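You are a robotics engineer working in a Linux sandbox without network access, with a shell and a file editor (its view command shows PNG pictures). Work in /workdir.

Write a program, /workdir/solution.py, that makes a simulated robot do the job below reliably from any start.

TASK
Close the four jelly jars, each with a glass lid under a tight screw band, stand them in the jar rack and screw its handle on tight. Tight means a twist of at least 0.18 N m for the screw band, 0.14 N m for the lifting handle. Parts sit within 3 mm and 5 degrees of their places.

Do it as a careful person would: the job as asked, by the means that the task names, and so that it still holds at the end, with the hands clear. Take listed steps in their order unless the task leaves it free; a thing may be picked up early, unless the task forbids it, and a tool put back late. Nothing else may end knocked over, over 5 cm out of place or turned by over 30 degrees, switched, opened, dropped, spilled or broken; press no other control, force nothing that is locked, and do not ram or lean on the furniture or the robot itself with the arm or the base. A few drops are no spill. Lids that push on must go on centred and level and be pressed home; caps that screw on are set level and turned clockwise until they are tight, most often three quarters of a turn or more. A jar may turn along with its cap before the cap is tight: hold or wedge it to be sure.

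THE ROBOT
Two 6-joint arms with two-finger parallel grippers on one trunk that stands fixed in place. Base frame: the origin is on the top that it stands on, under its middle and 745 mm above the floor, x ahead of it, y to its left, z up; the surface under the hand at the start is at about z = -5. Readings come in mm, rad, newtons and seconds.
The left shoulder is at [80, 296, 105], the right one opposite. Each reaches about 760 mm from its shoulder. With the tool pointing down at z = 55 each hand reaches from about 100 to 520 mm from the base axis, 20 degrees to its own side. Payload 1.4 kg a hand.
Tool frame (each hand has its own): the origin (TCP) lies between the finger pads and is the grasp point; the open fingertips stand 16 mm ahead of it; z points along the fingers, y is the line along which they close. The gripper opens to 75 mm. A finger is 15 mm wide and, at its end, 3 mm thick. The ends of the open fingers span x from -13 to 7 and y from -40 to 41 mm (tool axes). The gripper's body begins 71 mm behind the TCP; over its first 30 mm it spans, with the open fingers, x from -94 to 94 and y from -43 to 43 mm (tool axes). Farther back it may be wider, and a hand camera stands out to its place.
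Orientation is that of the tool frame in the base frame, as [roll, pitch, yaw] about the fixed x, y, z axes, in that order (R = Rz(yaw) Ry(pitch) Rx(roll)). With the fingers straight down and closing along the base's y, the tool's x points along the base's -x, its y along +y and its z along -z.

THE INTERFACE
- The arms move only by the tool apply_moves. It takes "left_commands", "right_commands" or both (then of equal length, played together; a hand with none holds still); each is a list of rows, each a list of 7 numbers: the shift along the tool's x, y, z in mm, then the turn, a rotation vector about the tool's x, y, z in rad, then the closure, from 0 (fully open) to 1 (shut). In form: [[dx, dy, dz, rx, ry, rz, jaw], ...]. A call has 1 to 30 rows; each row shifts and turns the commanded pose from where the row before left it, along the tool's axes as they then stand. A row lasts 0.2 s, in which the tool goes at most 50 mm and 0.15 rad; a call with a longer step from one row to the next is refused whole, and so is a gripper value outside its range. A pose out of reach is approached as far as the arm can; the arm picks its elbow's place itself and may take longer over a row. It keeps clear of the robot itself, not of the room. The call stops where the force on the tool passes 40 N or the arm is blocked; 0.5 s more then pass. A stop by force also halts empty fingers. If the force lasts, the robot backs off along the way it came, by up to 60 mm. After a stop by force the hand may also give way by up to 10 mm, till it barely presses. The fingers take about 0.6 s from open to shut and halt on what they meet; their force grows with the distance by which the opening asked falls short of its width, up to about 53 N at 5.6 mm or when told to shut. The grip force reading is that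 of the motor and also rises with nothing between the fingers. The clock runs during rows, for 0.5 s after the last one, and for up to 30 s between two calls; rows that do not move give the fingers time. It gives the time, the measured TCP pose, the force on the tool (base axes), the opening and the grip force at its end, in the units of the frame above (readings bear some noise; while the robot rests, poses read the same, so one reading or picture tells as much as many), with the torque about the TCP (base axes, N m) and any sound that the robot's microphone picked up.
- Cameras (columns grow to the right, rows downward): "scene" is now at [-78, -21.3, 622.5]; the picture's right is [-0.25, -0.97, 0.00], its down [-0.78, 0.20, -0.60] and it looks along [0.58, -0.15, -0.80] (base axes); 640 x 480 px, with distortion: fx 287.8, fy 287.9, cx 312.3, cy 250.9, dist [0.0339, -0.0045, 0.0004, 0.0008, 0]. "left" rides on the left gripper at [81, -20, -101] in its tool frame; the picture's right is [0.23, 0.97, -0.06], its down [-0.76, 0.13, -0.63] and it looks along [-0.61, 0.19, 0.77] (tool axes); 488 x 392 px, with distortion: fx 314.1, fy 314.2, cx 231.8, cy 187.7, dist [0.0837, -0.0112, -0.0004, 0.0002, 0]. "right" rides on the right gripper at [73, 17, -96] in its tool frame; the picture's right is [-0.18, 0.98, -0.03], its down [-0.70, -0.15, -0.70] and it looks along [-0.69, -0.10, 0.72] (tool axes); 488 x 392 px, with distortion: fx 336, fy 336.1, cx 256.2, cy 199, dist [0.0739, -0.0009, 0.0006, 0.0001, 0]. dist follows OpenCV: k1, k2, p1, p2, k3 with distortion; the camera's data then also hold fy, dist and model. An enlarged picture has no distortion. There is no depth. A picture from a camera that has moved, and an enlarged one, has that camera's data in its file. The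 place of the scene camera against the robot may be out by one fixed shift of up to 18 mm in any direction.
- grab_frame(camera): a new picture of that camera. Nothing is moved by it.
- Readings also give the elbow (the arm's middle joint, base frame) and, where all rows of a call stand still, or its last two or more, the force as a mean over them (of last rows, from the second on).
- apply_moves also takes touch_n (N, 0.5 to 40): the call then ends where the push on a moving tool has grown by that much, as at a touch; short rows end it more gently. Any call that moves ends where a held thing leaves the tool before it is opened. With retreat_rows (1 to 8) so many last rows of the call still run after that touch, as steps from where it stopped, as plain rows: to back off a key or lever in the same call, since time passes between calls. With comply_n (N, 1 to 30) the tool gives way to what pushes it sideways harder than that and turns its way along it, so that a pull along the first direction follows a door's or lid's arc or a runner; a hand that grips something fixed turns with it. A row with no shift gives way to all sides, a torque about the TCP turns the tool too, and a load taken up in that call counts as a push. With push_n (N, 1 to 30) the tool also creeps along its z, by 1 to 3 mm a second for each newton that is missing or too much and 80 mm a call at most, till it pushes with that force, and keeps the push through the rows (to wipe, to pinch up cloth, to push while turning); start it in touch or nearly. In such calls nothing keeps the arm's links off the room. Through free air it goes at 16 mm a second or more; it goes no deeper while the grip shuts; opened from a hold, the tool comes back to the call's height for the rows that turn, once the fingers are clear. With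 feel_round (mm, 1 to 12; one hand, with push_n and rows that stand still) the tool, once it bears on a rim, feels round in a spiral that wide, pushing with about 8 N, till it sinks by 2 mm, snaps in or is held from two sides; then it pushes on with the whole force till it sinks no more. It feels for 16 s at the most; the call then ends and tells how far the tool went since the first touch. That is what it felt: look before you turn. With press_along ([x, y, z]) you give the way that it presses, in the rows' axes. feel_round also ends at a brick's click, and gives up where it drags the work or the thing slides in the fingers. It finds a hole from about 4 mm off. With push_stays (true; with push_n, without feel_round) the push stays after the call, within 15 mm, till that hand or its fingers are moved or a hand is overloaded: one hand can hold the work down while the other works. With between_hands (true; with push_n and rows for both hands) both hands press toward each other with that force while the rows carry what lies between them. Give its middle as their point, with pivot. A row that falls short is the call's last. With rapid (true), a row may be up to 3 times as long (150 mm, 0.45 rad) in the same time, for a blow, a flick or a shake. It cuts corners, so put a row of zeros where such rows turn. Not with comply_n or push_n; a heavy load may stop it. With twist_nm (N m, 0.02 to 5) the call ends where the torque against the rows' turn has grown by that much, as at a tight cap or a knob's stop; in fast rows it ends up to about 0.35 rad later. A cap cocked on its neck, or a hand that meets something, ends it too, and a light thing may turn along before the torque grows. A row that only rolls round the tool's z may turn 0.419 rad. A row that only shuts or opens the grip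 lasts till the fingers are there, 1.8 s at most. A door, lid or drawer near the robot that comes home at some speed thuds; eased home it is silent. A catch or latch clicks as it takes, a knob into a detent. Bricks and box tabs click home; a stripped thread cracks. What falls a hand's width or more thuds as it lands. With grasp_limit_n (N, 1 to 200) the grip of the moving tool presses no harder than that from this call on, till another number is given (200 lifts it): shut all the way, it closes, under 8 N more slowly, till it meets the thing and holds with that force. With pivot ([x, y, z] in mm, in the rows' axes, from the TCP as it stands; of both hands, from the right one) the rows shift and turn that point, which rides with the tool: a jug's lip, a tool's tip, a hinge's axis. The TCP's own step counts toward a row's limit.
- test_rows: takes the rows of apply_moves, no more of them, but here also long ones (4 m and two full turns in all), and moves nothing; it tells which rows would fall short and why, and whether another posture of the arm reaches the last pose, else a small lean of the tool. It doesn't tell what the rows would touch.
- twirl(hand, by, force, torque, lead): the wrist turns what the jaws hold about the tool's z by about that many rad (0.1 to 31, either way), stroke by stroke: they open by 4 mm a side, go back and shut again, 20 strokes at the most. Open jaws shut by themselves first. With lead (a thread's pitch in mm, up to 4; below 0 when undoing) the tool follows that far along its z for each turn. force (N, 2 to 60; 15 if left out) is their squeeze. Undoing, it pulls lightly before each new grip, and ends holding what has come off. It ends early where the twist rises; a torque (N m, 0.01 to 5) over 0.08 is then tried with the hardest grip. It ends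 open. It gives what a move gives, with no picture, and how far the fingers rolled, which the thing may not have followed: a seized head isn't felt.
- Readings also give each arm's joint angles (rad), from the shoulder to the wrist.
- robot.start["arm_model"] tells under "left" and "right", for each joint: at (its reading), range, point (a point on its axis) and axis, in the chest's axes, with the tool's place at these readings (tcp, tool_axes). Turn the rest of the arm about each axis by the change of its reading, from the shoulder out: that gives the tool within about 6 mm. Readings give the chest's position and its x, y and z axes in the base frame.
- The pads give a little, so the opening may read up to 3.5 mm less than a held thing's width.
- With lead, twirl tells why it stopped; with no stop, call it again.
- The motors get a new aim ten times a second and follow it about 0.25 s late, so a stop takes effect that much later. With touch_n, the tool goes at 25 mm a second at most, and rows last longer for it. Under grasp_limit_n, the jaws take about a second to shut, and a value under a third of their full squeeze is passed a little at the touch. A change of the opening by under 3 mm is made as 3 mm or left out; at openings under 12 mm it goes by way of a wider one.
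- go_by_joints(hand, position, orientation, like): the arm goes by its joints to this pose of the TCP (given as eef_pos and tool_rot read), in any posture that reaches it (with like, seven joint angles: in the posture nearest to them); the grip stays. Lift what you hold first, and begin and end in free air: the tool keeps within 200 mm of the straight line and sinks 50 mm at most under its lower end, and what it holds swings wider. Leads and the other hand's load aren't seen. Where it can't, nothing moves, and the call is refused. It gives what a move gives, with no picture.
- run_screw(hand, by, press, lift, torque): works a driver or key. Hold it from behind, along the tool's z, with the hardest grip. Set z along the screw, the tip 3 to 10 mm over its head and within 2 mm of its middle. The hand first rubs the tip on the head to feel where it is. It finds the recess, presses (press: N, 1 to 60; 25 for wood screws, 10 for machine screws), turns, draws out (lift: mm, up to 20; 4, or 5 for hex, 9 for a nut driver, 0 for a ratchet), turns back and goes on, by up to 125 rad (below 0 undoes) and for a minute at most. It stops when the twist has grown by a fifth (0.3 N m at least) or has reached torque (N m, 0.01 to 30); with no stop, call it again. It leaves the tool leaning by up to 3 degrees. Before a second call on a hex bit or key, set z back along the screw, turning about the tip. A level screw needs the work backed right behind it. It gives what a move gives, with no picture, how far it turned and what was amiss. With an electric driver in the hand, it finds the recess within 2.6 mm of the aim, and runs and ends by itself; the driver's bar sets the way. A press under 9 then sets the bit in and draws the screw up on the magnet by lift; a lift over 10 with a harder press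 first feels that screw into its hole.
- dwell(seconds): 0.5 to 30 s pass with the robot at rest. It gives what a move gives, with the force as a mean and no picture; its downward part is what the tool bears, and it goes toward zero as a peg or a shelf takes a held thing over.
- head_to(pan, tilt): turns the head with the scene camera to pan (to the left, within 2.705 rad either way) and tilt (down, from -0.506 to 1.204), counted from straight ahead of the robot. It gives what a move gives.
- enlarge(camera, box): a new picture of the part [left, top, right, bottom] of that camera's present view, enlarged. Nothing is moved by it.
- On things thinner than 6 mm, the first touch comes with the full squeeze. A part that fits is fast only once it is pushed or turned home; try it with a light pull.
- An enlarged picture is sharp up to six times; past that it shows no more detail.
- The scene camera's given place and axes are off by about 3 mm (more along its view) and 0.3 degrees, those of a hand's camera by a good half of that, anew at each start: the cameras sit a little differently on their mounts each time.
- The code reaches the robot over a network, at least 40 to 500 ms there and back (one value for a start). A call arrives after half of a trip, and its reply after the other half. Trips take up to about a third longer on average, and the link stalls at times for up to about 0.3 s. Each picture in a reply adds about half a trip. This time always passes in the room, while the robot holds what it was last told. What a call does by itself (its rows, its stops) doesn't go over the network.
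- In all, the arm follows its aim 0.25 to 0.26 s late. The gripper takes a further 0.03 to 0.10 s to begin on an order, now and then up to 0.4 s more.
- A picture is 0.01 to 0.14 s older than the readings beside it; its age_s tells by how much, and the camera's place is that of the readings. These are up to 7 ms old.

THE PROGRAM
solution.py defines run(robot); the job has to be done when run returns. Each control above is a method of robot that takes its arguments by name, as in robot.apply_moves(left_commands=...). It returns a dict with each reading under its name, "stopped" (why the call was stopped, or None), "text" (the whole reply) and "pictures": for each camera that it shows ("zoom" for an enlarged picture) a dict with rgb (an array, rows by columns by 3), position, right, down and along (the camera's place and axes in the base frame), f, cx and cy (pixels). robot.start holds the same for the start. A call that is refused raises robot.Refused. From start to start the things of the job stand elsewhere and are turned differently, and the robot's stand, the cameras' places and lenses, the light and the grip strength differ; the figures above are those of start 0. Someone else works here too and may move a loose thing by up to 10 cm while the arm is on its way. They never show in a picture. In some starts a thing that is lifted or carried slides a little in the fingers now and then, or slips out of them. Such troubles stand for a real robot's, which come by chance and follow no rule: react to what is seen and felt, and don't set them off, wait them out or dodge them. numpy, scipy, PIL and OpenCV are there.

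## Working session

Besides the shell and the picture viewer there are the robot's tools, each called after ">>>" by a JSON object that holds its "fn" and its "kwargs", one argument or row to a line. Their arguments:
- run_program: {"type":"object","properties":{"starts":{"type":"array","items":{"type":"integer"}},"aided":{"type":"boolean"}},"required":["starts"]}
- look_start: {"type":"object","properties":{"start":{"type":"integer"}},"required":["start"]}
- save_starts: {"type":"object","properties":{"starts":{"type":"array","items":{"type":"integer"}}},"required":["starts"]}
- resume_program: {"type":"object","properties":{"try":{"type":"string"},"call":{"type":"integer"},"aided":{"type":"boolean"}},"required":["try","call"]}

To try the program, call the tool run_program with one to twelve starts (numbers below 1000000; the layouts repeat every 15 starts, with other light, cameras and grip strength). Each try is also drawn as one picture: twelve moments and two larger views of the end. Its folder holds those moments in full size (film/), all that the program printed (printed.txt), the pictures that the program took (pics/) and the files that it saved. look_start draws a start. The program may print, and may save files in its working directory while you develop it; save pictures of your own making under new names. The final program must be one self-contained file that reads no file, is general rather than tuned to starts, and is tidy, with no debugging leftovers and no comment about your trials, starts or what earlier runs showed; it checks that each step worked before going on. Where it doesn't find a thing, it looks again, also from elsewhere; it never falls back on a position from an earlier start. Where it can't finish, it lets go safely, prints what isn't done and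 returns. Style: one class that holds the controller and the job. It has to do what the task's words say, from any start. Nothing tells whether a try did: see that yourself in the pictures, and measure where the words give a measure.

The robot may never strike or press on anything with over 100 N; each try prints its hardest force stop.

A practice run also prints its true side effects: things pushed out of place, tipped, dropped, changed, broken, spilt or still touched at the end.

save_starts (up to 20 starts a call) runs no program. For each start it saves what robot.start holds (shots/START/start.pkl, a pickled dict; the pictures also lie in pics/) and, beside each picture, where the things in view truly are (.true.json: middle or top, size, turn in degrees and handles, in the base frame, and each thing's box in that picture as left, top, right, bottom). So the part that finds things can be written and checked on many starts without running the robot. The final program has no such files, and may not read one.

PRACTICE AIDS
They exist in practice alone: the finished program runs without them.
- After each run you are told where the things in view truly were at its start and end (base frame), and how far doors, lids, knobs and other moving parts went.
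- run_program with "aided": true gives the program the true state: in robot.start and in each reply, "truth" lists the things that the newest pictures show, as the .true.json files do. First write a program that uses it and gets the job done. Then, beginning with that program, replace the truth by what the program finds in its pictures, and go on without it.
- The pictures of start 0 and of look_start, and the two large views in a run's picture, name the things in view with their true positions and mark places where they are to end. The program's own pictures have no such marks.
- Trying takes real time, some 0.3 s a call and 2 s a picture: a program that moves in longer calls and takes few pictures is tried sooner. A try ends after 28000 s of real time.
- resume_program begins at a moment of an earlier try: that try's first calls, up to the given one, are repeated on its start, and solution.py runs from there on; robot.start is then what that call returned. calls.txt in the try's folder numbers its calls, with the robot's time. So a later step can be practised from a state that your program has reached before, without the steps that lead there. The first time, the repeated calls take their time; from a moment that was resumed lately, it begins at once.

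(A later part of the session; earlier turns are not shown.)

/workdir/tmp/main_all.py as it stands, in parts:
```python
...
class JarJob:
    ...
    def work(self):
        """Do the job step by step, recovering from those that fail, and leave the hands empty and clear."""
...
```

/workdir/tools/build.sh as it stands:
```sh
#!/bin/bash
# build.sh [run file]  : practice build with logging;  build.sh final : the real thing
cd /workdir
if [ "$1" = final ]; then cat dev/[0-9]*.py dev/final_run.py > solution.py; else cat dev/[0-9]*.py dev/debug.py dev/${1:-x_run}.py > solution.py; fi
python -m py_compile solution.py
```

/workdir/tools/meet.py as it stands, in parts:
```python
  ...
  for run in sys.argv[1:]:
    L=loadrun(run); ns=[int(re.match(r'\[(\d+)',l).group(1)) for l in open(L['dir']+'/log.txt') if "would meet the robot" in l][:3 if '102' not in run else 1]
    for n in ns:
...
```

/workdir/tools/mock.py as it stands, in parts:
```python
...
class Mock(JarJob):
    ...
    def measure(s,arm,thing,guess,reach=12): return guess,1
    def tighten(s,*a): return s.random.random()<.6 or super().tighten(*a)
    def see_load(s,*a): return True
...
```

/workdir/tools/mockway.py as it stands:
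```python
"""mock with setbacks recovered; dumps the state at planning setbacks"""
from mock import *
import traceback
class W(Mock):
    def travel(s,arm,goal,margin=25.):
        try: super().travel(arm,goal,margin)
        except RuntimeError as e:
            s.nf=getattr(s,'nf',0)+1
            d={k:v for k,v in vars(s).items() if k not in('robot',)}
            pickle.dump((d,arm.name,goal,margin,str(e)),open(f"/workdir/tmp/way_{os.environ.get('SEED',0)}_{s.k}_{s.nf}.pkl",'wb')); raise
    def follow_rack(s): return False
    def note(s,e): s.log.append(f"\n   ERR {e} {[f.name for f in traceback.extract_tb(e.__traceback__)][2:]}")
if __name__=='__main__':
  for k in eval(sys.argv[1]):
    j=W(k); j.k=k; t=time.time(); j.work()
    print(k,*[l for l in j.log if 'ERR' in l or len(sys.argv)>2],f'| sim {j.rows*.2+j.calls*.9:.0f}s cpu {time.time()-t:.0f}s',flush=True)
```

View /workdir/tmp/m.png

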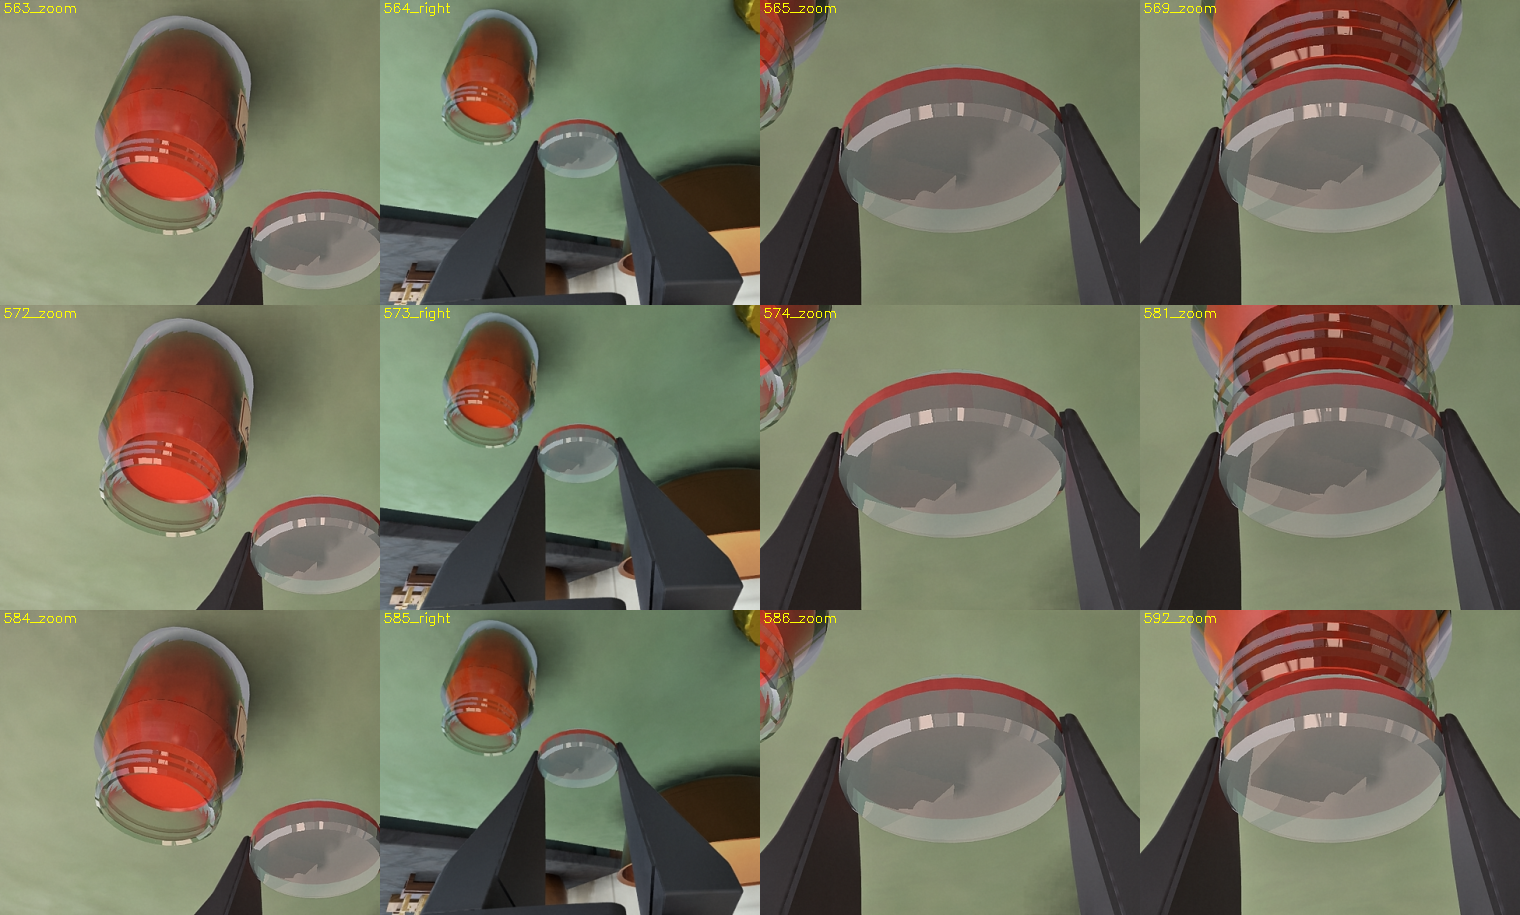

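```bash
cd /workdir/tools && rm -f ../tmp/m.png ../tmp/way_*; sed -i 's/def tighten(s,\*a): return s.random.random()<.6 or super().tighten(\*a)/def tighten(s,arm,t,*a): t.n=getattr(t,"n",0)+1; return t.n>2 or super().tighten(arm,t,*a)/' mock.py; export OMP_NUM_THREADS=1 OPENBLAS_NUM_THREADS=1; ( (for s in 2 6; do SEED=$s python mockway.py 'range(15)' > ../tmp/w$s 2>&1; done) & (for s in 1 7; do SEED=$s python mockway.py 'range(15)' > ../tmp/w$s 2>&1; done); wait); for s in 1 2 6 7; do echo seed $s $(grep -c "^Four" ../tmp/w$s); grep -v "^Four" ../tmp/w$s | grep -v "^[0-9]* | sim"; done; true
```

```text
Still running in the background as job /tmp/bash_jobs.1000/1fa14f0dc165 (pid 14252).
```

```bash
for i in $(seq 50); do [ -f /tmp/bash_jobs.1000/1fa14f0dc165/rc ] && break; sleep 10; done; cat /tmp/bash_jobs.1000/1fa14f0dc165/stdout | cut -c1-220; cd /workdir; grep -H "SETBACK.*left the tool\|SETBACK.*slipped" runs/0[2-4]*/log.txt | sed 's/runs\///; s/\/log.txt//; s/the commanded pose is now the measured one//; s/.next_step., //g; s/, .play.*//' | cut -c1-230
```

```text
024_start45:[566 1097] SETBACK the left arm was held up: stopped in row 4 (left hand): the held thing left the tool;  ['stand_up', 'relocate', 'pick', 'lift', 'straight', 'follow'
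033_start71:[133 229] SETBACK a band has slipped in the right hand ['close_jar', 'put_band', 'seat', 'aim', 'check_load']
033_start71:[167 288] SETBACK a band has slipped in the right hand ['close_jar', 'put_band', 'seat', 'aim', 'check_load']
033_start71:[600 1170] SETBACK the right arm was held up: stopped in row 6 (right hand): the held thing left the tool;  ['rack_jar', 'seat', 'aim', 'sight_rack', 'sight_rack', 'travel', 'follow'
033_start76:[126 213] SETBACK a jar has slipped in the right hand ['close_jar', 'put_band', 'tighten_band', 'check_load']
035_start85:[474 841] SETBACK the left arm was held up: stopped in row 5 (left hand): the held thing left the tool;  ['recover', 'clear_hands', 'put_aside', 'set_down', 'travel', 'follow'
035_start86:[120 237] SETBACK the right arm was held up: stopped in row 6 (right hand): the held thing left the tool;  ['close_jar', 'put_lid', 'seat', 'aim', 'locate', 'travel', 'follow'
035_start88:[678 1186] SETBACK the right arm was held up: stopped in row 6 (right hand): the held thing left the tool;  ['rack_jar', 'seat', 'aim', 'sight_rack', 'sight_rack', 'travel', 'follow'
035_start91:[104 149] SETBACK the right arm was held up: stopped in row 6 (right hand): the held thing left the tool;  ['close_jar', 'put_lid', 'seat', 'aim', 'locate', 'travel', 'follow'
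035_start91:[286 461] SETBACK the right arm was held up: stopped in row 5 (right hand): the held thing left the tool;  ['close_jar', 'put_lid', 'seat', 'aim', 'locate', 'travel', 'follow'
035_start91:[938 1522] SETBACK the right arm was held up: stopped in row 8 (right hand): the held thing left the tool;  ['rack_jar', 'seat', 'aim', 'sight_rack', 'sight_rack', 'travel', 'follow'
037_start101:[621 1164] SETBACK the right arm was held up: stopped in row 9 (right hand): the held thing left the tool;  ['mount_handle', 'seat', 'aim', 'sight_rack', 'sight_rack', 'travel', 'follow'
037_start103:[806 1659] SETBACK the right arm was held up: stopped in row 5 (right hand): the held thing left the tool;  ['rack_jar', 'seat', 'aim', 'sight_rack', 'sight_rack', 'travel', 'follow'
037_start110:[337 671] SETBACK the right arm was held up: stopped in row 8 (right hand): the held thing left the tool;  ['close_jar', 'put_lid', 'seat', 'aim', 'locate', 'travel', 'follow'
037_start110:[776 1474] SETBACK the right arm was held up: stopped in row 14 (right hand): the held thing left the tool;  ['rack_jar', 'seat', 'aim', 'sight_rack', 'sight_rack', 'travel', 'follow'
```

```bash
cd /workdir/tmp; ls /tmp/bash_jobs.1000/1fa14f0dc165/; for s in 1 2 6 7; do echo seed $s $(grep -c "^Four" w$s); grep -v "^Four" w$s | tr '\n' ' ' | cut -c1-900; echo; done; ls way_* 2>/dev/null; ps aux | grep mockway | head -3
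```

```text
pid
stderr
stdout
waiter
seed 1 12
0 | sim 896s cpu 35s 1 | sim 922s cpu 47s 2 | sim 897s cpu 35s 3 | sim 994s cpu 59s 4 | sim 883s cpu 53s 5 | sim 929s cpu 96s 6 | sim 913s cpu 82s 7 | sim 939s cpu 38s 8 | sim 883s cpu 49s 9 | sim 930s cpu 66s 10 | sim 871s cpu 46s 11 | sim 880s cpu 38s Traceback (most recent call last):   File "/workdir/tools/mockway.py", line 15, in <module>     j=W(k); j.k=k; t=time.time(); j.work()                                   ~~~~~~^^   File "/workdir/tmp/main_all.py", line 1792, in work     setbacks = 0 if ready and self.attempt(self.next_step) else setbacks + 1                               ~~~~~~~~~~~~^^^^^^^^^^^^^^^^   File "/workdir/tmp/main_all.py", line 1761, in attempt     action()     ~~~~~~^^   File "/workdir/tmp/main_all.py", line 1711, in next_step     self.search()     ~~~~~~~~~~~^^   File "/workdir/tmp/main_all.py", line 1024, in search     table = self.table_map(views, "table")  

seed 2 15
0 | sim 893s cpu 32s 1 | sim 930s cpu 43s 2 | sim 874s cpu 33s 3 | sim 996s cpu 53s 4 | sim 887s cpu 47s 5 | sim 997s cpu 86s 6 | sim 905s cpu 75s 7 | sim 913s cpu 38s 8 | sim 878s cpu 47s 9 | sim 980s cpu 84s 10 | sim 872s cpu 43s 11 | sim 902s cpu 48s 12 | sim 916s cpu 37s 13 | sim 942s cpu 67s 14 | sim 937s cpu 53s 

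seed 6 13
0 | sim 903s cpu 34s 1 | sim 924s cpu 49s 2 | sim 884s cpu 30s 3 | sim 1001s cpu 66s 4 | sim 894s cpu 42s 5 | sim 969s cpu 59s 6 | sim 915s cpu 72s 7 | sim 924s cpu 38s 8 | sim 881s cpu 103s 9 | sim 927s cpu 178s 10 | sim 884s cpu 95s 11 | sim 906s cpu 105s 12 | sim 920s cpu 115s 

seed 7 14
0 | sim 862s cpu 36s 1 | sim 923s cpu 53s 2 | sim 936s cpu 41s 3 | sim 998s cpu 57s 4 | sim 894s cpu 37s 5 | sim 974s cpu 60s 6 | sim 892s cpu 73s 7 | sim 908s cpu 39s 8 | sim 876s cpu 48s 9 | sim 939s cpu 76s 10 | sim 871s cpu 100s 11 | sim 890s cpu 143s 12 | sim 918s cpu 98s 13 | sim 943s cpu 161s 

agent    14686  0.0  0.0   4320  2668 ?        S    20:20   0:00 grep mockway
```

```bash
cd /workdir/tools; export OMP_NUM_THREADS=1 OPENBLAS_NUM_THREADS=1; SEED=1 python - <<'E'
from mockway import *
j=W(12); j.k=12
try: j.work()
except AttributeError: pass
print(*j.log)
E
```

```text
Lj>5:5 Lj>40:11 Ll5:0 Lb0:1 M[268 217  74]18 Ll15:3 Lb0:1 M[277 249  88]18 Lj>20:7 Rl10:0 Lb0:1 M[208 127  87]13 Ll10:7 Lb0:1 M[333 212  74]18 
   ERR no hand gets at a handle ['stand_up', 'relocate', 'make_room']
```

```bash
cd /workdir/tools; export OMP_NUM_THREADS=1 OPENBLAS_NUM_THREADS=1; sed -i 's/^    def follow_rack(s): return False/&\n    def look_over(s,p):\n        for t in s.things: t.lost=False/' mockway.py; SEED=1 python mockway.py '[12]' v | sed 's/M\[[^]]*\]/M/g'; cat /tmp/bash_jobs.1000/1fa14f0dc165/stdout | grep -A3 "^seed [267]" | cut -c1-200
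```

```text
Four jars closed and racked, handle tight.
12 Lj>5:5 Lj>40:11 Ll5:0 Lb0:1 M18 Ll15:3 Lb0:1 M18 Lj>20:7 Rl10:0 Lb0:1 M13 Ll10:7 Lb0:1 M18 
   ERR no hand gets at a handle ['stand_up', 'relocate', 'make_room'] Lh>63:26 Lj5:0 Lj5:0 Lj5:0 Lj5:0 Lh15:5 lS70/30 lS70/20 lS90/20 | sim 890s cpu 91s
seed 2 15
seed 6 15
seed 7 15
```

```bash
cd /workdir && tools/build.sh final && awk 'length>120' solution.py | wc -l && rm -rf tmp/dev_045; cp -r dev tmp/dev_045; cp solution.py tmp/solution_045.py
```

```text
0
```

>>> {"fn": "run_program", "kwargs": {
  "starts": [136,137,138,139,140,141,142,144,145,146,147,148],
  "aided": false
}}

```text
start 136: the program ran to its end; ended at 1927 s after 953 calls; force stops 0; side effects: none; picture: runs/045_start136/film.png
truly, at the start (base frame, mm): jar rack middle [388.0, -103.0, 61.0], turned 19.0 degrees; quince jelly jar middle [324.0, 180.0, 37.0], turned -168.0 degrees; glass lid middle [170.0, -217.0, 3.0], turned -90.0 degrees; quince jelly jar middle [187.0, 104.0, 37.0], turned 146.0 degrees; glass lid middle [460.0, -361.0, 3.0], turned -108.0 degrees; quince jelly jar middle [435.0, 161.0, 37.0], turned 124.0 degrees; glass lid middle [241.0, -252.0, 3.0], turned -177.0 degrees; quince jelly jar middle [148.0, -39.0, 37.0], turned 58.0 degrees; glass lid middle [227.0, -607.0, 3.0], turned 91.0 degrees; screw band middle [173.0, -566.0, 6.0], turned 29.0 degrees; screw band middle [247.0, -349.0, 6.0], turned 153.0 degrees; screw band middle [304.0, -564.0, 6.0], turned -74.0 degrees; lifting handle middle [328.0, 82.0, 6.0], turned 129.0 degrees; water bath pot middle [472.0, 374.0, 87.0], turned -74.0 degrees; leaflet middle [661.0, -108.0, 128.0], turned -91.0 degrees; copper preserving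 pan middle [609.0, -528.0, 49.0], turned -61.0 degrees
truly, at the end (base frame, mm): jar rack middle [388.0, -104.0, 61.0], turned 19.0 degrees; quince jelly jar middle [419.0, -42.0, 43.0], turned -154.0 degrees; glass lid middle [323.0, -73.0, 85.0], turned -37.0 degrees; quince jelly jar middle [325.0, -74.0, 43.0], turned 133.0 degrees; glass lid middle [418.0, -42.0, 85.0], turned -59.0 degrees; quince jelly jar middle [356.0, -167.0, 43.0], turned -2.0 degrees; glass lid middle [453.0, -135.0, 85.0], turned 151.0 degrees; quince jelly jar middle [452.0, -136.0, 43.0], turned -4.0 degrees; glass lid middle [355.0, -167.0, 85.0], turned 74.0 degrees; screw band middle [325.0, -74.0, 85.0], turned 71.0 degrees; screw band middle [452.0, -136.0, 85.0], turned 106.0 degrees; screw band middle [356.0, -167.0, 85.0], turned -57.0 degrees; screw band middle [419.0, -42.0, 85.0], turned 129.0 degrees; lifting handle middle [388.0, -104.0, 137.0], turned 124.0 degrees
Setback: a jar or something near it isn't where it was
Four jars closed and racked, handle tight.

start 137: the program ran to its end; ended at 1636 s after 852 calls; force stops 0; side effects: none; picture: runs/045_start137/film.png
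truly, at the start (base frame, mm): jar rack middle [353.0, 291.0, 56.0], turned -13.0 degrees; quince jelly jar middle [196.0, 411.0, 31.0], turned 171.0 degrees; glass lid middle [441.0, 16.0, -2.0], turned 31.0 degrees; quince jelly jar middle [288.0, 495.0, 31.0], turned -114.0 degrees; glass lid middle [495.0, 95.0, -2.0], turned 96.0 degrees; quince jelly jar middle [579.0, 391.0, 31.0], turned -140.0 degrees; glass lid middle [319.0, -151.0, -2.0], turned 110.0 degrees; quince jelly jar middle [582.0, 579.0, 31.0], turned -50.0 degrees; glass lid middle [373.0, -42.0, -2.0], turned -37.0 degrees; screw band middle [165.0, -164.0, 1.0], turned 33.0 degrees; screw band middle [299.0, 19.0, 1.0], turned 146.0 degrees; screw band middle [227.0, -102.0, 1.0], turned 102.0 degrees; screw band middle [102.0, 171.0, 1.0], turned 86.0 degrees; lifting handle middle [380.0, 548.0, 1.0], turned 25.0 degrees; copper preserving pan middle [508.0, -213.0, 43.0], turned -158.0 degrees
truly, at the end (base frame, mm): jar rack middle [354.0, 290.0, 56.0], turned -14.0 degrees; quince jelly jar middle [317.0, 350.0, 37.0], turned -64.0 degrees; glass lid middle [316.0, 350.0, 80.0], turned -158.0 degrees; quince jelly jar middle [391.0, 230.0, 37.0], turned -97.0 degrees; glass lid middle [415.0, 329.0, 80.0], turned -152.0 degrees; quince jelly jar middle [415.0, 327.0, 37.0], turned -48.0 degrees; glass lid middle [293.0, 254.0, 80.0], turned 151.0 degrees; quince jelly jar middle [294.0, 254.0, 37.0], turned 107.0 degrees; glass lid middle [391.0, 231.0, 80.0], turned 178.0 degrees; screw band middle [391.0, 230.0, 80.0], turned 6.0 degrees; screw band middle [415.0, 327.0, 80.0], turned -154.0 degrees; screw band middle [317.0, 350.0, 80.0], turned -79.0 degrees; screw band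 middle [294.0, 254.0, 80.0], turned -135.0 degrees; lifting handle middle [354.0, 290.0, 131.0], turned -88.0 degrees
Four jars closed and racked, handle tight.

start 138: the program ran to its end; ended at 1811 s after 916 calls; force stops 0; side effects: none; picture: runs/045_start138/film.png
truly, at the start (base frame, mm): jar rack middle [273.0, -131.0, 60.0], turned 12.0 degrees; quince jelly jar middle [303.0, 144.0, 35.0], turned -100.0 degrees; glass lid middle [451.0, -144.0, 2.0], turned -3.0 degrees; quince jelly jar middle [169.0, 197.0, 35.0], turned -66.0 degrees; glass lid middle [420.0, -432.0, 2.0], turned -48.0 degrees; quince jelly jar middle [440.0, 42.0, 35.0], turned 90.0 degrees; glass lid middle [450.0, -534.0, 2.0], turned 172.0 degrees; quince jelly jar middle [282.0, 255.0, 35.0], turned -96.0 degrees; glass lid middle [235.0, -368.0, 2.0], turned -114.0 degrees; screw band middle [175.0, -444.0, 5.0], turned -15.0 degrees; screw band middle [428.0, -324.0, 5.0], turned -112.0 degrees; screw band middle [478.0, -232.0, 5.0], turned -114.0 degrees; lifting handle middle [287.0, 67.0, 5.0], turned -169.0 degrees; water bath pot middle [568.0, 372.0, 85.0], turned -71.0 degrees; leaflet middle [664.0, -63.0, 127.0], turned -94.0 degrees; copper preserving pan middle [710.0, -521.0, 47.0], turned -51.0 degrees
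truly, at the end (base frame, mm): jar rack middle [273.0, -132.0, 60.0], turned 12.0 degrees; quince jelly jar middle [235.0, -189.0, 41.0], turned -27.0 degrees; glass lid middle [311.0, -74.0, 84.0], turned 11.0 degrees; quince jelly jar middle [312.0, -74.0, 41.0], turned -21.0 degrees; glass lid middle [214.0, -95.0, 84.0], turned 62.0 degrees; quince jelly jar middle [214.0, -93.0, 41.0], turned -172.0 degrees; glass lid middle [332.0, -170.0, 84.0], turned -139.0 degrees; quince jelly jar middle [332.0, -171.0, 41.0], turned 174.0 degrees; glass lid middle [235.0, -191.0, 84.0], turned 64.0 degrees; screw band middle [235.0, -189.0, 84.0], turned 48.0 degrees; screw band middle [312.0, -74.0, 84.0], turned 58.0 degrees; screw band middle [332.0, -171.0, 84.0], turned -138.0 degrees; screw band middle [214.0, -93.0, 84.0], turned -172.0 degrees; lifting handle middle [273.0, -132.0, 135.0], turned 134.0 degrees
Setback: a lid or something near it isn't where it was
Four jars closed and racked, handle tight.

start 139: the program ran to its end; ended at 1808 s after 966 calls; force stops 0; side effects: none; picture: runs/045_start139/film.png
truly, at the start (base frame, mm): jar rack middle [352.0, -196.0, 64.0], turned 81.0 degrees; quince jelly jar middle [167.0, 6.0, 40.0], turned 95.0 degrees; quince jelly jar middle [255.0, 80.0, 40.0], turned -70.0 degrees; glass lid middle [405.0, -698.0, 6.0], turned 39.0 degrees; quince jelly jar middle [194.0, 138.0, 40.0], turned 60.0 degrees; glass lid middle [197.0, -525.0, 6.0], turned -144.0 degrees; quince jelly jar middle [379.0, 42.0, 40.0], turned -95.0 degrees; screw band middle [267.0, -675.0, 9.0], turned -45.0 degrees; screw band middle [400.0, -504.0, 9.0], turned 6.0 degrees; screw band middle [423.0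, -416.0, 9.0], turned -167.0 degrees; screw band middle [171.0, -607.0, 9.0], turned -3.0 degrees; lifting handle middle [313.0, 178.0, 9.0], turned -77.0 degrees; water bath pot middle [634.0, 276.0, 90.0], turned -112.0 degrees; leaflet middle [671.0, -186.0, 131.0], turned -82.0 degrees; copper preserving pan middle [682.0, -627.0, 52.0], turned -54.0 degrees
truly, at the end (base frame, mm): jar rack middle [352.0, -197.0, 64.0], turned 81.0 degrees; quince jelly jar middle [312.0, -139.0, 46.0], turned 160.0 degrees; glass lid middle [393.0, -256.0, 88.0], turned 50.0 degrees; quince jelly jar middle [409.0, -154.0, 46.0], turned 7.0 degrees; glass lid middle [296.0, -239.0, 88.0], turned -150.0 degrees; quince jelly jar middle [394.0, -255.0, 46.0], turned 135.0 degrees; glass lid middle [407.0, -155.0, 88.0], turned 46.0 degrees; quince jelly jar middle [296.0, -237.0, 46.0], turned -12.0 degrees; glass lid middle [313.0, -141.0, 88.0], turned 5.0 degrees; screw band middle [312.0, -139.0, 88.0], turned 82.0 degrees; screw band middle [394.0, -255.0, 88.0], turned 96.0 degrees; screw band middle [296.0, -237.0, 88.0], turned -77.0 degrees; screw band middle [409.0, -154.0, 88.0], turned 122.0 degrees; lifting handle middle [352.0, -197.0, 140.0], turned 113.0 degrees
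Setback: the right arm was held up: stopped in row 10 (right hand): the held thing left the tool; the commanded pose is now the measured one
Setback: a pose is out of the right arm's reach
Setback: the right arm was held up: stopped in row 5 (right hand): the held thing left the tool; the commanded pose is now the measured one
Setback: the right arm was held up: stopped in row 4 (right hand): the held thing left the tool; the commanded pose is now the measured one
Four jars closed and racked, handle tight.

start 140: the program ran to its end; ended at 1814 s after 1006 calls; force stops 0; side effects: none; picture: runs/045_start140/film.png
truly, at the start (base frame, mm): jar rack middle [308.0, -217.0, 64.0], turned -109.0 degrees; quince jelly jar middle [230.0, 172.0, 40.0], turned -112.0 degrees; glass lid middle [238.0, -403.0, 6.0], turned -46.0 degrees; quince jelly jar middle [255.0, -37.0, 40.0], turned -77.0 degrees; glass lid middle [326.0, -506.0, 6.0], turned -53.0 degrees; quince jelly jar middle [114.0, -51.0, 40.0], turned 103.0 degrees; glass lid middle [268.0, -721.0, 6.0], turned 59.0 degrees; quince jelly jar middle [366.0, 136.0, 40.0], turned 3.0 degrees; glass lid middle [463.0, -482.0, 6.0], turned -74.0 degrees; screw band middle [550.0, -449.0, 9.0], turned 169.0 degrees; screw band middle [356.0, -423.0, 9.0], turned 163.0 degrees; screw band middle [118.0, -432.0, 9.0], turned -27.0 degrees; screw band middle [383.0, -658.0, 9.0], turned 161.0 degrees; lifting handle middle [444.0, -119.0, 10.0], turned -81.0 degrees; water bath pot middle [586.0, 244.0, 90.0], turned -92.0 degrees
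truly, at the end (base frame, mm): jar rack middle [308.0, -217.0, 64.0], turned -109.0 degrees; quince jelly jar middle [275.0, -154.0, 46.0], turned -14.0 degrees; glass lid middle [276.0, -153.0, 88.0], turned -67.0 degrees; quince jelly jar middle [337.0, -280.0, 46.0], turned -154.0 degrees; glass lid middle [337.0, -278.0, 88.0], turned -67.0 degrees; quince jelly jar middle [243.0, -248.0, 46.0], turned -114.0 degrees; glass lid middle [371.0, -185.0, 88.0], turned 106.0 degrees; quince jelly jar middle [371.0, -186.0, 46.0], turned -135.0 degrees; glass lid middle [243.0, -249.0, 88.0], turned 25.0 degrees; screw band middle [243.0, -248.0, 88.0], turned -64.0 degrees; screw band middle [337.0, -280.0, 88.0], turned 61.0 degrees; screw band middle [275.0, -154.0, 88.0], turned -42.0 degrees; screw band middle [371.0, -186.0, 88.0], turned -88.0 degrees; lifting handle middle [308.0, -217.0, 140.0], turned 104.0 degrees
Setback: the right arm was held up: stopped in row 12 (right hand): the held thing left the tool; the commanded pose is now the measured one
Setback: no hand gets at a band
Four jars closed and racked, handle tight.

start 141: the program ran to its end; ended at 1597 s after 876 calls; force stops 0; side effects: none; picture: runs/045_start141/film.png
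truly, at the start (base frame, mm): jar rack middle [265.0, 339.0, 61.0], turned -82.0 degrees; quince jelly jar middle [264.0, 627.0, 37.0], turned -78.0 degrees; glass lid middle [361.0, 69.0, 3.0], turned 171.0 degrees; quince jelly jar middle [50.0, 578.0, 37.0], turned 41.0 degrees; glass lid middle [198.0, -73.0, 3.0], turned -158.0 degrees; quince jelly jar middle [129.0, 814.0, 37.0], turned 171.0 degrees; glass lid middle [296.0, 21.0, 3.0], turned -23.0 degrees; quince jelly jar middle [180.0, 722.0, 37.0], turned -103.0 degrees; glass lid middle [374.0, -64.0, 3.0], turned -37.0 degrees; screw band middle [118.0, 49.0, 6.0], turned -139.0 degrees; screw band middle [249.0, 131.0, 6.0], turned 44.0 degrees; screw band middle [340.0, 202.0, 6.0], turned -99.0 degrees; screw band middle [117.0, 141.0, 6.0], turned -62.0 degrees; lifting handle middle [248.0, 547.0, 6.0], turned -4.0 degrees; leaflet middle [598.0, 398.0, 128.0], turned -69.0 degrees; copper preserving pan middle [674.0, -55.0, 49.0], turned -62.0 degrees
truly, at the end (base frame, mm): jar rack middle [265.0, 340.0, 61.0], turned -82.0 degrees; quince jelly jar middle [320.0, 296.0, 43.0], turned 8.0 degrees; glass lid middle [220.0, 286.0, 85.0], turned -84.0 degrees; quince jelly jar middle [306.0, 395.0, 43.0], turned 63.0 degrees; glass lid middle [306.0, 396.0, 85.0], turned 38.0 degrees; quince jelly jar middle [221.0, 284.0, 43.0], turned 177.0 degrees; glass lid middle [207.0, 382.0, 85.0], turned 82.0 degrees; quince jelly jar middle [208.0, 381.0, 43.0], turned -69.0 degrees; glass lid middle [319.0, 297.0, 85.0], turned 139.0 degrees; screw band middle [208.0, 381.0, 85.0], turned -59.0 degrees; screw band middle [306.0, 395.0, 85.0], turned 137.0 degrees; screw band middle [320.0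, 296.0, 85.0], turned 6.0 degrees; screw band middle [221.0, 284.0, 85.0], turned 71.0 degrees; lifting handle middle [265.0, 340.0, 137.0], turned 98.0 degrees
Four jars closed and racked, handle tight.

start 142: the program ran to its end; ended at 1780 s after 847 calls; force stops 0; side effects: none; picture: runs/045_start142/film.png
truly, at the start (base frame, mm): jar rack middle [350.0, 220.0, 60.0], turned -85.0 degrees; quince jelly jar middle [335.0, 652.0, 36.0], turned -151.0 degrees; glass lid middle [342.0, -238.0, 2.0], turned -24.0 degrees; quince jelly jar middle [198.0, 418.0, 36.0], turned -9.0 degrees; glass lid middle [363.0, 68.0, 2.0], turned 120.0 degrees; quince jelly jar middle [552.0, 522.0, 36.0], turned -138.0 degrees; glass lid middle [428.0, -33.0, 2.0], turned -74.0 degrees; quince jelly jar middle [481.0, 450.0, 36.0], turned -107.0 degrees; glass lid middle [183.0, 159.0, 2.0], turned -33.0 degrees; screw band middle [147.0, 67.0, 5.0], turned 51.0 degrees; screw band middle [277.0, -103.0, 5.0], turned -7.0 degrees; screw band middle [460.0, 56.0, 5.0], turned -6.0 degrees; screw band middle [91.0, -74.0, 5.0], turned 57.0 degrees; lifting handle middle [284.0, 442.0, 5.0], turned -95.0 degrees; copper preserving pan middle [558.0, -220.0, 48.0], turned -111.0 degrees
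truly, at the end (base frame, mm): jar rack middle [350.0, 220.0, 60.0], turned -86.0 degrees; quince jelly jar middle [304.0, 166.0, 42.0], turned -119.0 degrees; glass lid middle [305.0, 166.0, 84.0], turned -82.0 degrees; quince jelly jar middle [396.0, 272.0, 42.0], turned 17.0 degrees; glass lid middle [397.0, 273.0, 84.0], turned -93.0 degrees; quince jelly jar middle [403.0, 172.0, 42.0], turned -35.0 degrees; glass lid middle [405.0, 172.0, 84.0], turned -134.0 degrees; quince jelly jar middle [297.0, 264.0, 42.0], turned -90.0 degrees; glass lid middle [297.0, 266.0, 84.0], turned -62.0 degrees; screw band middle [304.0, 166.0, 84.0], turned 161.0 degrees; screw band middle [396.0, 272.0, 84.0], turned 9.0 degrees; screw band middle [297.0, 264.0, 84.0], turned 72.0 degrees; screw band middle [403.0, 172.0, 84.0], turned -146.0 degrees; lifting handle middle [350.0, 220.0, 136.0], turned -97.0 degrees
Setback: a band or something near it isn't where it was
Setback: a pose is out of the left arm's reach
Setback: the left arm came too near the robot
Setback: a handle or something near it isn't where it was
Setback: a handle or something near it isn't where it was
Four jars closed and racked, handle tight.

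start 144: the program ran to its end; ended at 1891 s after 943 calls; force stops 0; side effects: none; picture: runs/045_start144/film.png
truly, at the start (base frame, mm): jar rack middle [259.0, -221.0, 64.0], turned -101.0 degrees; quince jelly jar middle [151.0, 129.0, 39.0], turned -8.0 degrees; quince jelly jar middle [133.0, -25.0, 39.0], turned 144.0 degrees; glass lid middle [203.0, -765.0, 6.0], turned 74.0 degrees; quince jelly jar middle [268.0, 43.0, 39.0], turned 140.0 degrees; glass lid middle [211.0, -410.0, 6.0], turned 133.0 degrees; quince jelly jar middle [416.0, 39.0, 39.0], turned -150.0 degrees; glass lid middle [410.0, -465.0, 6.0], turned 62.0 degrees; screw band middle [17.0, -450.0, 9.0], turned 119.0 degrees; screw band middle [47.0, -584.0, 9.0], turned 141.0 degrees; screw band middle [281.0, -763.0, 9.0], turned 145.0 degrees; screw band middle [320.0, -425.0, 9.0], turned 1.0 degrees; lifting handle middle [443.0, -91.0, 9.0], turned 30.0 degrees; leaflet middle [591.0, -276.0, 131.0], turned -98.0 degrees; water bath pot middle [589.0, 162.0, 89.0], turned -77.0 degrees
truly, at the end (base frame, mm): jar rack middle [259.0, -221.0, 64.0], turned -101.0 degrees; quince jelly jar middle [297.0, -281.0, 45.0], turned -22.0 degrees; glass lid middle [317.0, -182.0, 88.0], turned -173.0 degrees; quince jelly jar middle [317.0, -183.0, 45.0], turned -158.0 degrees; glass lid middle [220.0, -165.0, 88.0], turned -167.0 degrees; quince jelly jar middle [200.0, -261.0, 45.0], turned -1.0 degrees; glass lid middle [199.0, -262.0, 88.0], turned 63.0 degrees; quince jelly jar middle [221.0, -164.0, 45.0], turned -104.0 degrees; glass lid middle [296.0, -282.0, 88.0], turned 112.0 degrees; screw band middle [297.0, -281.0, 88.0], turned -118.0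 degrees; screw band middle [317.0, -183.0, 88.0], turned -98.0 degrees; screw band middle [200.0, -261.0, 88.0], turned -13.0 degrees; screw band middle [221.0, -164.0, 88.0], turned 42.0 degrees; lifting handle middle [259.0, -221.0, 139.0], turned 113.0 degrees
Setback: a lid or something near it isn't where it was
Four jars closed and racked, handle tight.

start 145: the program ran to its end; ended at 1563 s after 865 calls; force stops 0; side effects: none; picture: runs/045_start145/film.png
truly, at the start (base frame, mm): jar rack middle [286.0, 326.0, 60.0], turned -118.0 degrees; quince jelly jar middle [152.0, 477.0, 36.0], turned 168.0 degrees; glass lid middle [327.0, -150.0, 2.0], turned -37.0 degrees; quince jelly jar middle [304.0, 588.0, 36.0], turned -77.0 degrees; glass lid middle [279.0, -194.0, 2.0], turned -170.0 degrees; quince jelly jar middle [376.0, 495.0, 36.0], turned -18.0 degrees; glass lid middle [381.0, -82.0, 2.0], turned -146.0 degrees; glass lid middle [273.0, 67.0, 2.0], turned -25.0 degrees; screw band middle [82.0, 107.0, 5.0], turned -106.0 degrees; screw band middle [470.0, 69.0, 5.0], turned -57.0 degrees; screw band middle [462.0, 224.0, 5.0], turned -20.0 degrees; screw band middle [386.0, 99.0, 5.0], turned -85.0 degrees; lifting handle middle [186.0, 632.0, 6.0], turned 0.0 degrees; copper preserving pan middle [565.0, -167.0, 48.0], turned -52.0 degrees; leaflet middle [632.0, 255.0, 128.0], turned -86.0 degrees
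truly, at the end (base frame, mm): jar rack middle [286.0, 326.0, 60.0], turned -118.0 degrees; quince jelly jar middle [352.0, 346.0, 42.0], turned -169.0 degrees; glass lid middle [216.0, 306.0, 84.0], turned 143.0 degrees; quince jelly jar middle [217.0, 306.0, 42.0], turned 53.0 degrees; glass lid middle [305.0, 260.0, 84.0], turned -63.0 degrees; quince jelly jar middle [305.0, 259.0, 42.0], turned -17.0 degrees; glass lid middle [266.0, 393.0, 84.0], turned 29.0 degrees; quince jelly jar middle [264.0, 392.0, 42.0], turned 77.0 degrees; glass lid middle [351.0, 346.0, 84.0], turned 102.0 degrees; screw band middle [305.0, 259.0, 84.0], turned -149.0 degrees; screw band middle [264.0, 392.0, 84.0], turned 167.0 degrees; screw band middle [217.0, 306.0, 84.0], turned -154.0 degrees; screw band middle [352.0, 346.0, 84.0], turned -38.0 degrees; lifting handle middle [286.0, 326.0, 136.0], turned 92.0 degrees
Four jars closed and racked, handle tight.

start 146: the program ran to its end; ended at 2020 s after 968 calls; force stops 0; side effects: none; picture: runs/045_start146/film.png
truly, at the start (base frame, mm): jar rack middle [277.0, -229.0, 63.0], turned -101.0 degrees; quince jelly jar middle [71.0, -105.0, 38.0], turned -102.0 degrees; glass lid middle [453.0, -466.0, 5.0], turned -166.0 degrees; quince jelly jar middle [149.0, -41.0, 38.0], turned 3.0 degrees; glass lid middle [237.0, -464.0, 5.0], turned -122.0 degrees; quince jelly jar middle [330.0, -51.0, 38.0], turned -33.0 degrees; glass lid middle [264.0, -605.0, 5.0], turned -177.0 degrees; quince jelly jar middle [390.0, 80.0, 38.0], turned 51.0 degrees; glass lid middle [352.0, -415.0, 5.0], turned -57.0 degrees; screw band middle [48.0, -647.0, 8.0], turned -65.0 degrees; screw band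 middle [148.0, -657.0, 8.0], turned 161.0 degrees; screw band middle [86.0, -529.0, 8.0], turned 20.0 degrees; screw band middle [201.0, -544.0, 8.0], turned -166.0 degrees; lifting handle middle [368.0, 171.0, 8.0], turned -7.0 degrees; leaflet middle [603.0, -146.0, 130.0], turned -85.0 degrees; water bath pot middle [544.0, 261.0, 89.0], turned -93.0 degrees
truly, at the end (base frame, mm): jar rack middle [277.0, -230.0, 63.0], turned -101.0 degrees; quince jelly jar middle [237.0, -170.0, 44.0], turned -16.0 degrees; glass lid middle [236.0, -170.0, 87.0], turned -4.0 degrees; quince jelly jar middle [316.0, -289.0, 44.0], turned 33.0 degrees; glass lid middle [315.0, -290.0, 87.0], turned 43.0 degrees; quince jelly jar middle [335.0, -191.0, 44.0], turned 13.0 degrees; glass lid middle [334.0, -191.0, 87.0], turned 19.0 degrees; quince jelly jar middle [217.0, -268.0, 44.0], turned 169.0 degrees; glass lid middle [217.0, -269.0, 87.0], turned 63.0 degrees; screw band middle [217.0, -268.0, 87.0], turned 100.0 degrees; screw band middle [335.0, -191.0, 87.0], turned -112.0 degrees; screw band middle [237.0, -170.0, 87.0], turned 117.0 degrees; screw band middle [316.0, -289.0, 87.0], turned -73.0 degrees; lifting handle middle [277.0, -230.0, 139.0], turned 109.0 degrees
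Setback: a lid or something near it isn't where it was
Setback: a jar or something near it isn't where it was
Setback: the right arm was held up: stopped in row 6 (right hand): the held thing left the tool; the commanded pose is now the measured one
Four jars closed and racked, handle tight.

start 147: the program ran to its end; ended at 1673 s after 902 calls; force stops 0; side effects: none; picture: runs/045_start147/film.png
truly, at the start (base frame, mm): jar rack middle [385.0, 250.0, 56.0], turned -104.0 degrees; quince jelly jar middle [140.0, 425.0, 31.0], turned 40.0 degrees; glass lid middle [398.0, 83.0, -2.0], turned -91.0 degrees; quince jelly jar middle [467.0, 599.0, 31.0], turned 115.0 degrees; glass lid middle [195.0, 93.0, -2.0], turned -153.0 degrees; quince jelly jar middle [226.0, 493.0, 31.0], turned 91.0 degrees; glass lid middle [147.0, 234.0, -2.0], turned 34.0 degrees; quince jelly jar middle [535.0, 483.0, 31.0], turned 63.0 degrees; glass lid middle [294.0, -222.0, -2.0], turned 56.0 degrees; screw band middle [364.0, -51.0, 1.0], turned -98.0 degrees; screw band middle [161.0, -34.0, 1.0], turned 173.0 degrees; screw band middle [325.0, 71.0, 1.0], turned 144.0 degrees; screw band middle [391.0, 16.0, 1.0], turned -87.0 degrees; lifting handle middle [512.0, 405.0, 1.0], turned -21.0 degrees; copper preserving pan middle [599.0, -252.0, 43.0], turned -101.0 degrees; leaflet middle [697.0, 270.0, 123.0], turned -88.0 degrees
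truly, at the end (base frame, mm): jar rack middle [385.0, 249.0, 56.0], turned -105.0 degrees; quince jelly jar middle [324.0, 214.0, 37.0], turned -127.0 degrees; glass lid middle [350.0, 309.0, 80.0], turned -145.0 degrees; quince jelly jar middle [420.0, 188.0, 37.0], turned 176.0 degrees; glass lid middle [446.0, 282.0, 80.0], turned 60.0 degrees; quince jelly jar middle [349.0, 309.0, 37.0], turned 63.0 degrees; glass lid middle [323.0, 213.0, 80.0], turned -63.0 degrees; quince jelly jar middle [445.0, 283.0, 37.0], turned -144.0 degrees; glass lid middle [420.0, 189.0, 80.0], turned -167.0 degrees; screw band middle [324.0, 214.0, 80.0], turned -54.0 degrees; screw band middle [445.0, 283.0, 80.0], turned -29.0 degrees; screw band middle [349.0, 309.0, 80.0], turned 143.0 degrees; screw band middle [420.0, 188.0, 80.0], turned 8.0 degrees; lifting handle middle [385.0, 249.0, 131.0], turned 80.0 degrees
Setback: the left arm was held up: stopped in row 9 (left hand): the held thing left the tool; the commanded pose is now the measured one
Four jars closed and racked, handle tight.

start 148: the program ran to its end; ended at 2203 s after 1204 calls; force stops 0; side effects: none; picture: runs/045_start148/film.png
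truly, at the start (base frame, mm): jar rack middle [257.0, -298.0, 60.0], turned -108.0 degrees; quince jelly jar middle [43.0, -103.0, 36.0], turned -60.0 degrees; glass lid middle [179.0, -521.0, 2.0], turned 114.0 degrees; quince jelly jar middle [147.0, -15.0, 36.0], turned -103.0 degrees; glass lid middle [249.0, -646.0, 2.0], turned 172.0 degrees; quince jelly jar middle [395.0, -103.0, 36.0], turned -120.0 degrees; glass lid middle [135.0, -641.0, 2.0], turned -89.0 degrees; quince jelly jar middle [366.0, 84.0, 36.0], turned 54.0 degrees; glass lid middle [162.0, -815.0, 2.0], turned 64.0 degrees; screw band middle [36.0, -587.0, 5.0], turned -122.0 degrees; screw band middle [80.0, -530.0, 5.0], turned -110.0 degrees; screw band middle [427.0, -523.0, 5.0], turned 111.0 degrees; screw band middle [257.0, -532.0, 5.0], turned 121.0 degrees; lifting handle middle [279.0, -3.0, 5.0], turned 2.0 degrees; leaflet middle [591.0, -415.0, 127.0], turned -96.0 degrees; water bath pot middle [554.0, 195.0, 86.0], turned -81.0 degrees
truly, at the end (base frame, mm): jar rack middle [257.0, -298.0, 60.0], turned -108.0 degrees; quince jelly jar middle [288.0, -361.0, 42.0], turned -168.0 degrees; glass lid middle [226.0, -237.0, 84.0], turned -17.0 degrees; quince jelly jar middle [195.0, -330.0, 42.0], turned -76.0 degrees; glass lid middle [194.0, -331.0, 84.0], turned -72.0 degrees; quince jelly jar middle [225.0, -237.0, 42.0], turned 57.0 degrees; glass lid middle [287.0, -360.0, 84.0], turned 41.0 degrees; quince jelly jar middle [319.0, -267.0, 42.0], turned -33.0 degrees; glass lid middle [318.0, -268.0, 84.0], turned -95.0 degrees; screw band middle [225.0, -237.0, 84.0], turned 111.0 degrees; screw band middle [288.0, -361.0, 84.0], turned -54.0 degrees; screw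 band middle [319.0, -267.0, 84.0], turned -11.0 degrees; screw band middle [195.0, -330.0, 84.0], turned -160.0 degrees; lifting handle middle [257.0, -298.0, 136.0], turned -93.0 degrees
Setback: a lid doesn't go down into its place
Four jars closed and racked, handle tight.
```

```bash
cd /workdir && cmp solution.py tmp/solution_045.py && echo same && wc -l solution.py && python -c "import ast;t=ast.parse(open('solution.py').read());print([ (type(n).__name__, getattr(n,'name',None)) for n in t.body if isinstance(n,(ast.ClassDef,ast.FunctionDef))])" && grep -n "open(\|truth\|pickle\|imwrite\|np.save\|np.load" solution.py; ls; ls -d */*045* */*/*045* 2>/dev/null | head -30
```

```text
same
1803 solution.py
[('FunctionDef', 'shift'), ('FunctionDef', 'shift_to'), ('FunctionDef', 'turn'), ('FunctionDef', 'pose_of'), ('FunctionDef', 'small_move'), ('FunctionDef', 'rotation_vector'), ('FunctionDef', 'origin'), ('FunctionDef', 'moved'), ('FunctionDef', 'round_angles'), ('FunctionDef', 'circle'), ('FunctionDef', 'apart'), ('FunctionDef', 'levelled'), ('FunctionDef', 'rims'), ('ClassDef', 'JarJob'), ('FunctionDef', 'run')]
__pycache__
dev
pics
runs
shots
solution.py
start0
tmp
tools
runs/045_start136
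runs/045_start137
runs/045_start138
runs/045_start139
runs/045_start140
runs/045_start141
runs/045_start142
runs/045_start144
runs/045_start145
runs/045_start146
runs/045_start147
runs/045_start148
tmp/dev_045
tmp/solution_045.py
```

```bash
cd /workdir && ls runs/045_start139 runs/045_start139/film | head -40; for s in 136 137 138 139 140 141 142 144 145 146 147 148; do echo "== $s"; tail -n 12 runs/045_start$s/printed.txt; done
```

```text
runs/045_start139:
calls.txt
film
film.png
pics
printed.txt
solution.py

runs/045_start139/film:
00_0s.png
01_136s.png
02_426s.png
03_720s.png
04_818s.png
05_1097s.png
06_1247s.png
07_1460s.png
08_1555s.png
09_1621s.png
10_1723s.png
11_1808s.png
== 136
Setback: a jar or something near it isn't where it was
Four jars closed and racked, handle tight.
== 137
Four jars closed and racked, handle tight.
== 138
Setback: a lid or something near it isn't where it was
Four jars closed and racked, handle tight.
== 139
Setback: the right arm was held up: stopped in row 10 (right hand): the held thing left the tool; the commanded pose is now the measured one
Setback: a pose is out of the right arm's reach
Setback: the right arm was held up: stopped in row 5 (right hand): the held thing left the tool; the commanded pose is now the measured one
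Setback: the right arm was held up: stopped in row 4 (right hand): the held thing left the tool; the commanded pose is now the measured one
Four jars closed and racked, handle tight.
== 140
Setback: the right arm was held up: stopped in row 12 (right hand): the held thing left the tool; the commanded pose is now the measured one
Setback: no hand gets at a band
Four jars closed and racked, handle tight.
== 141
Four jars closed and racked, handle tight.
== 142
Setback: a band or something near it isn't where it was
Setback: a pose is out of the left arm's reach
Setback: the left arm came too near the robot
Setback: a handle or something near it isn't where it was
Setback: a handle or something near it isn't where it was
Four jars closed and racked, handle tight.
== 144
Setback: a lid or something near it isn't where it was
Four jars closed and racked, handle tight.
== 145
Four jars closed and racked, handle tight.
== 146
Setback: a lid or something near it isn't where it was
Setback: a jar or something near it isn't where it was
Setback: the right arm was held up: stopped in row 6 (right hand): the held thing left the tool; the commanded pose is now the measured one
Four jars closed and racked, handle tight.
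== 147
Setback: the left arm was held up: stopped in row 9 (left hand): the held thing left the tool; the commanded pose is now the measured one
Four jars closed and racked, handle tight.
== 148
Setback: a lid doesn't go down into its place
Four jars closed and racked, handle tight.
```

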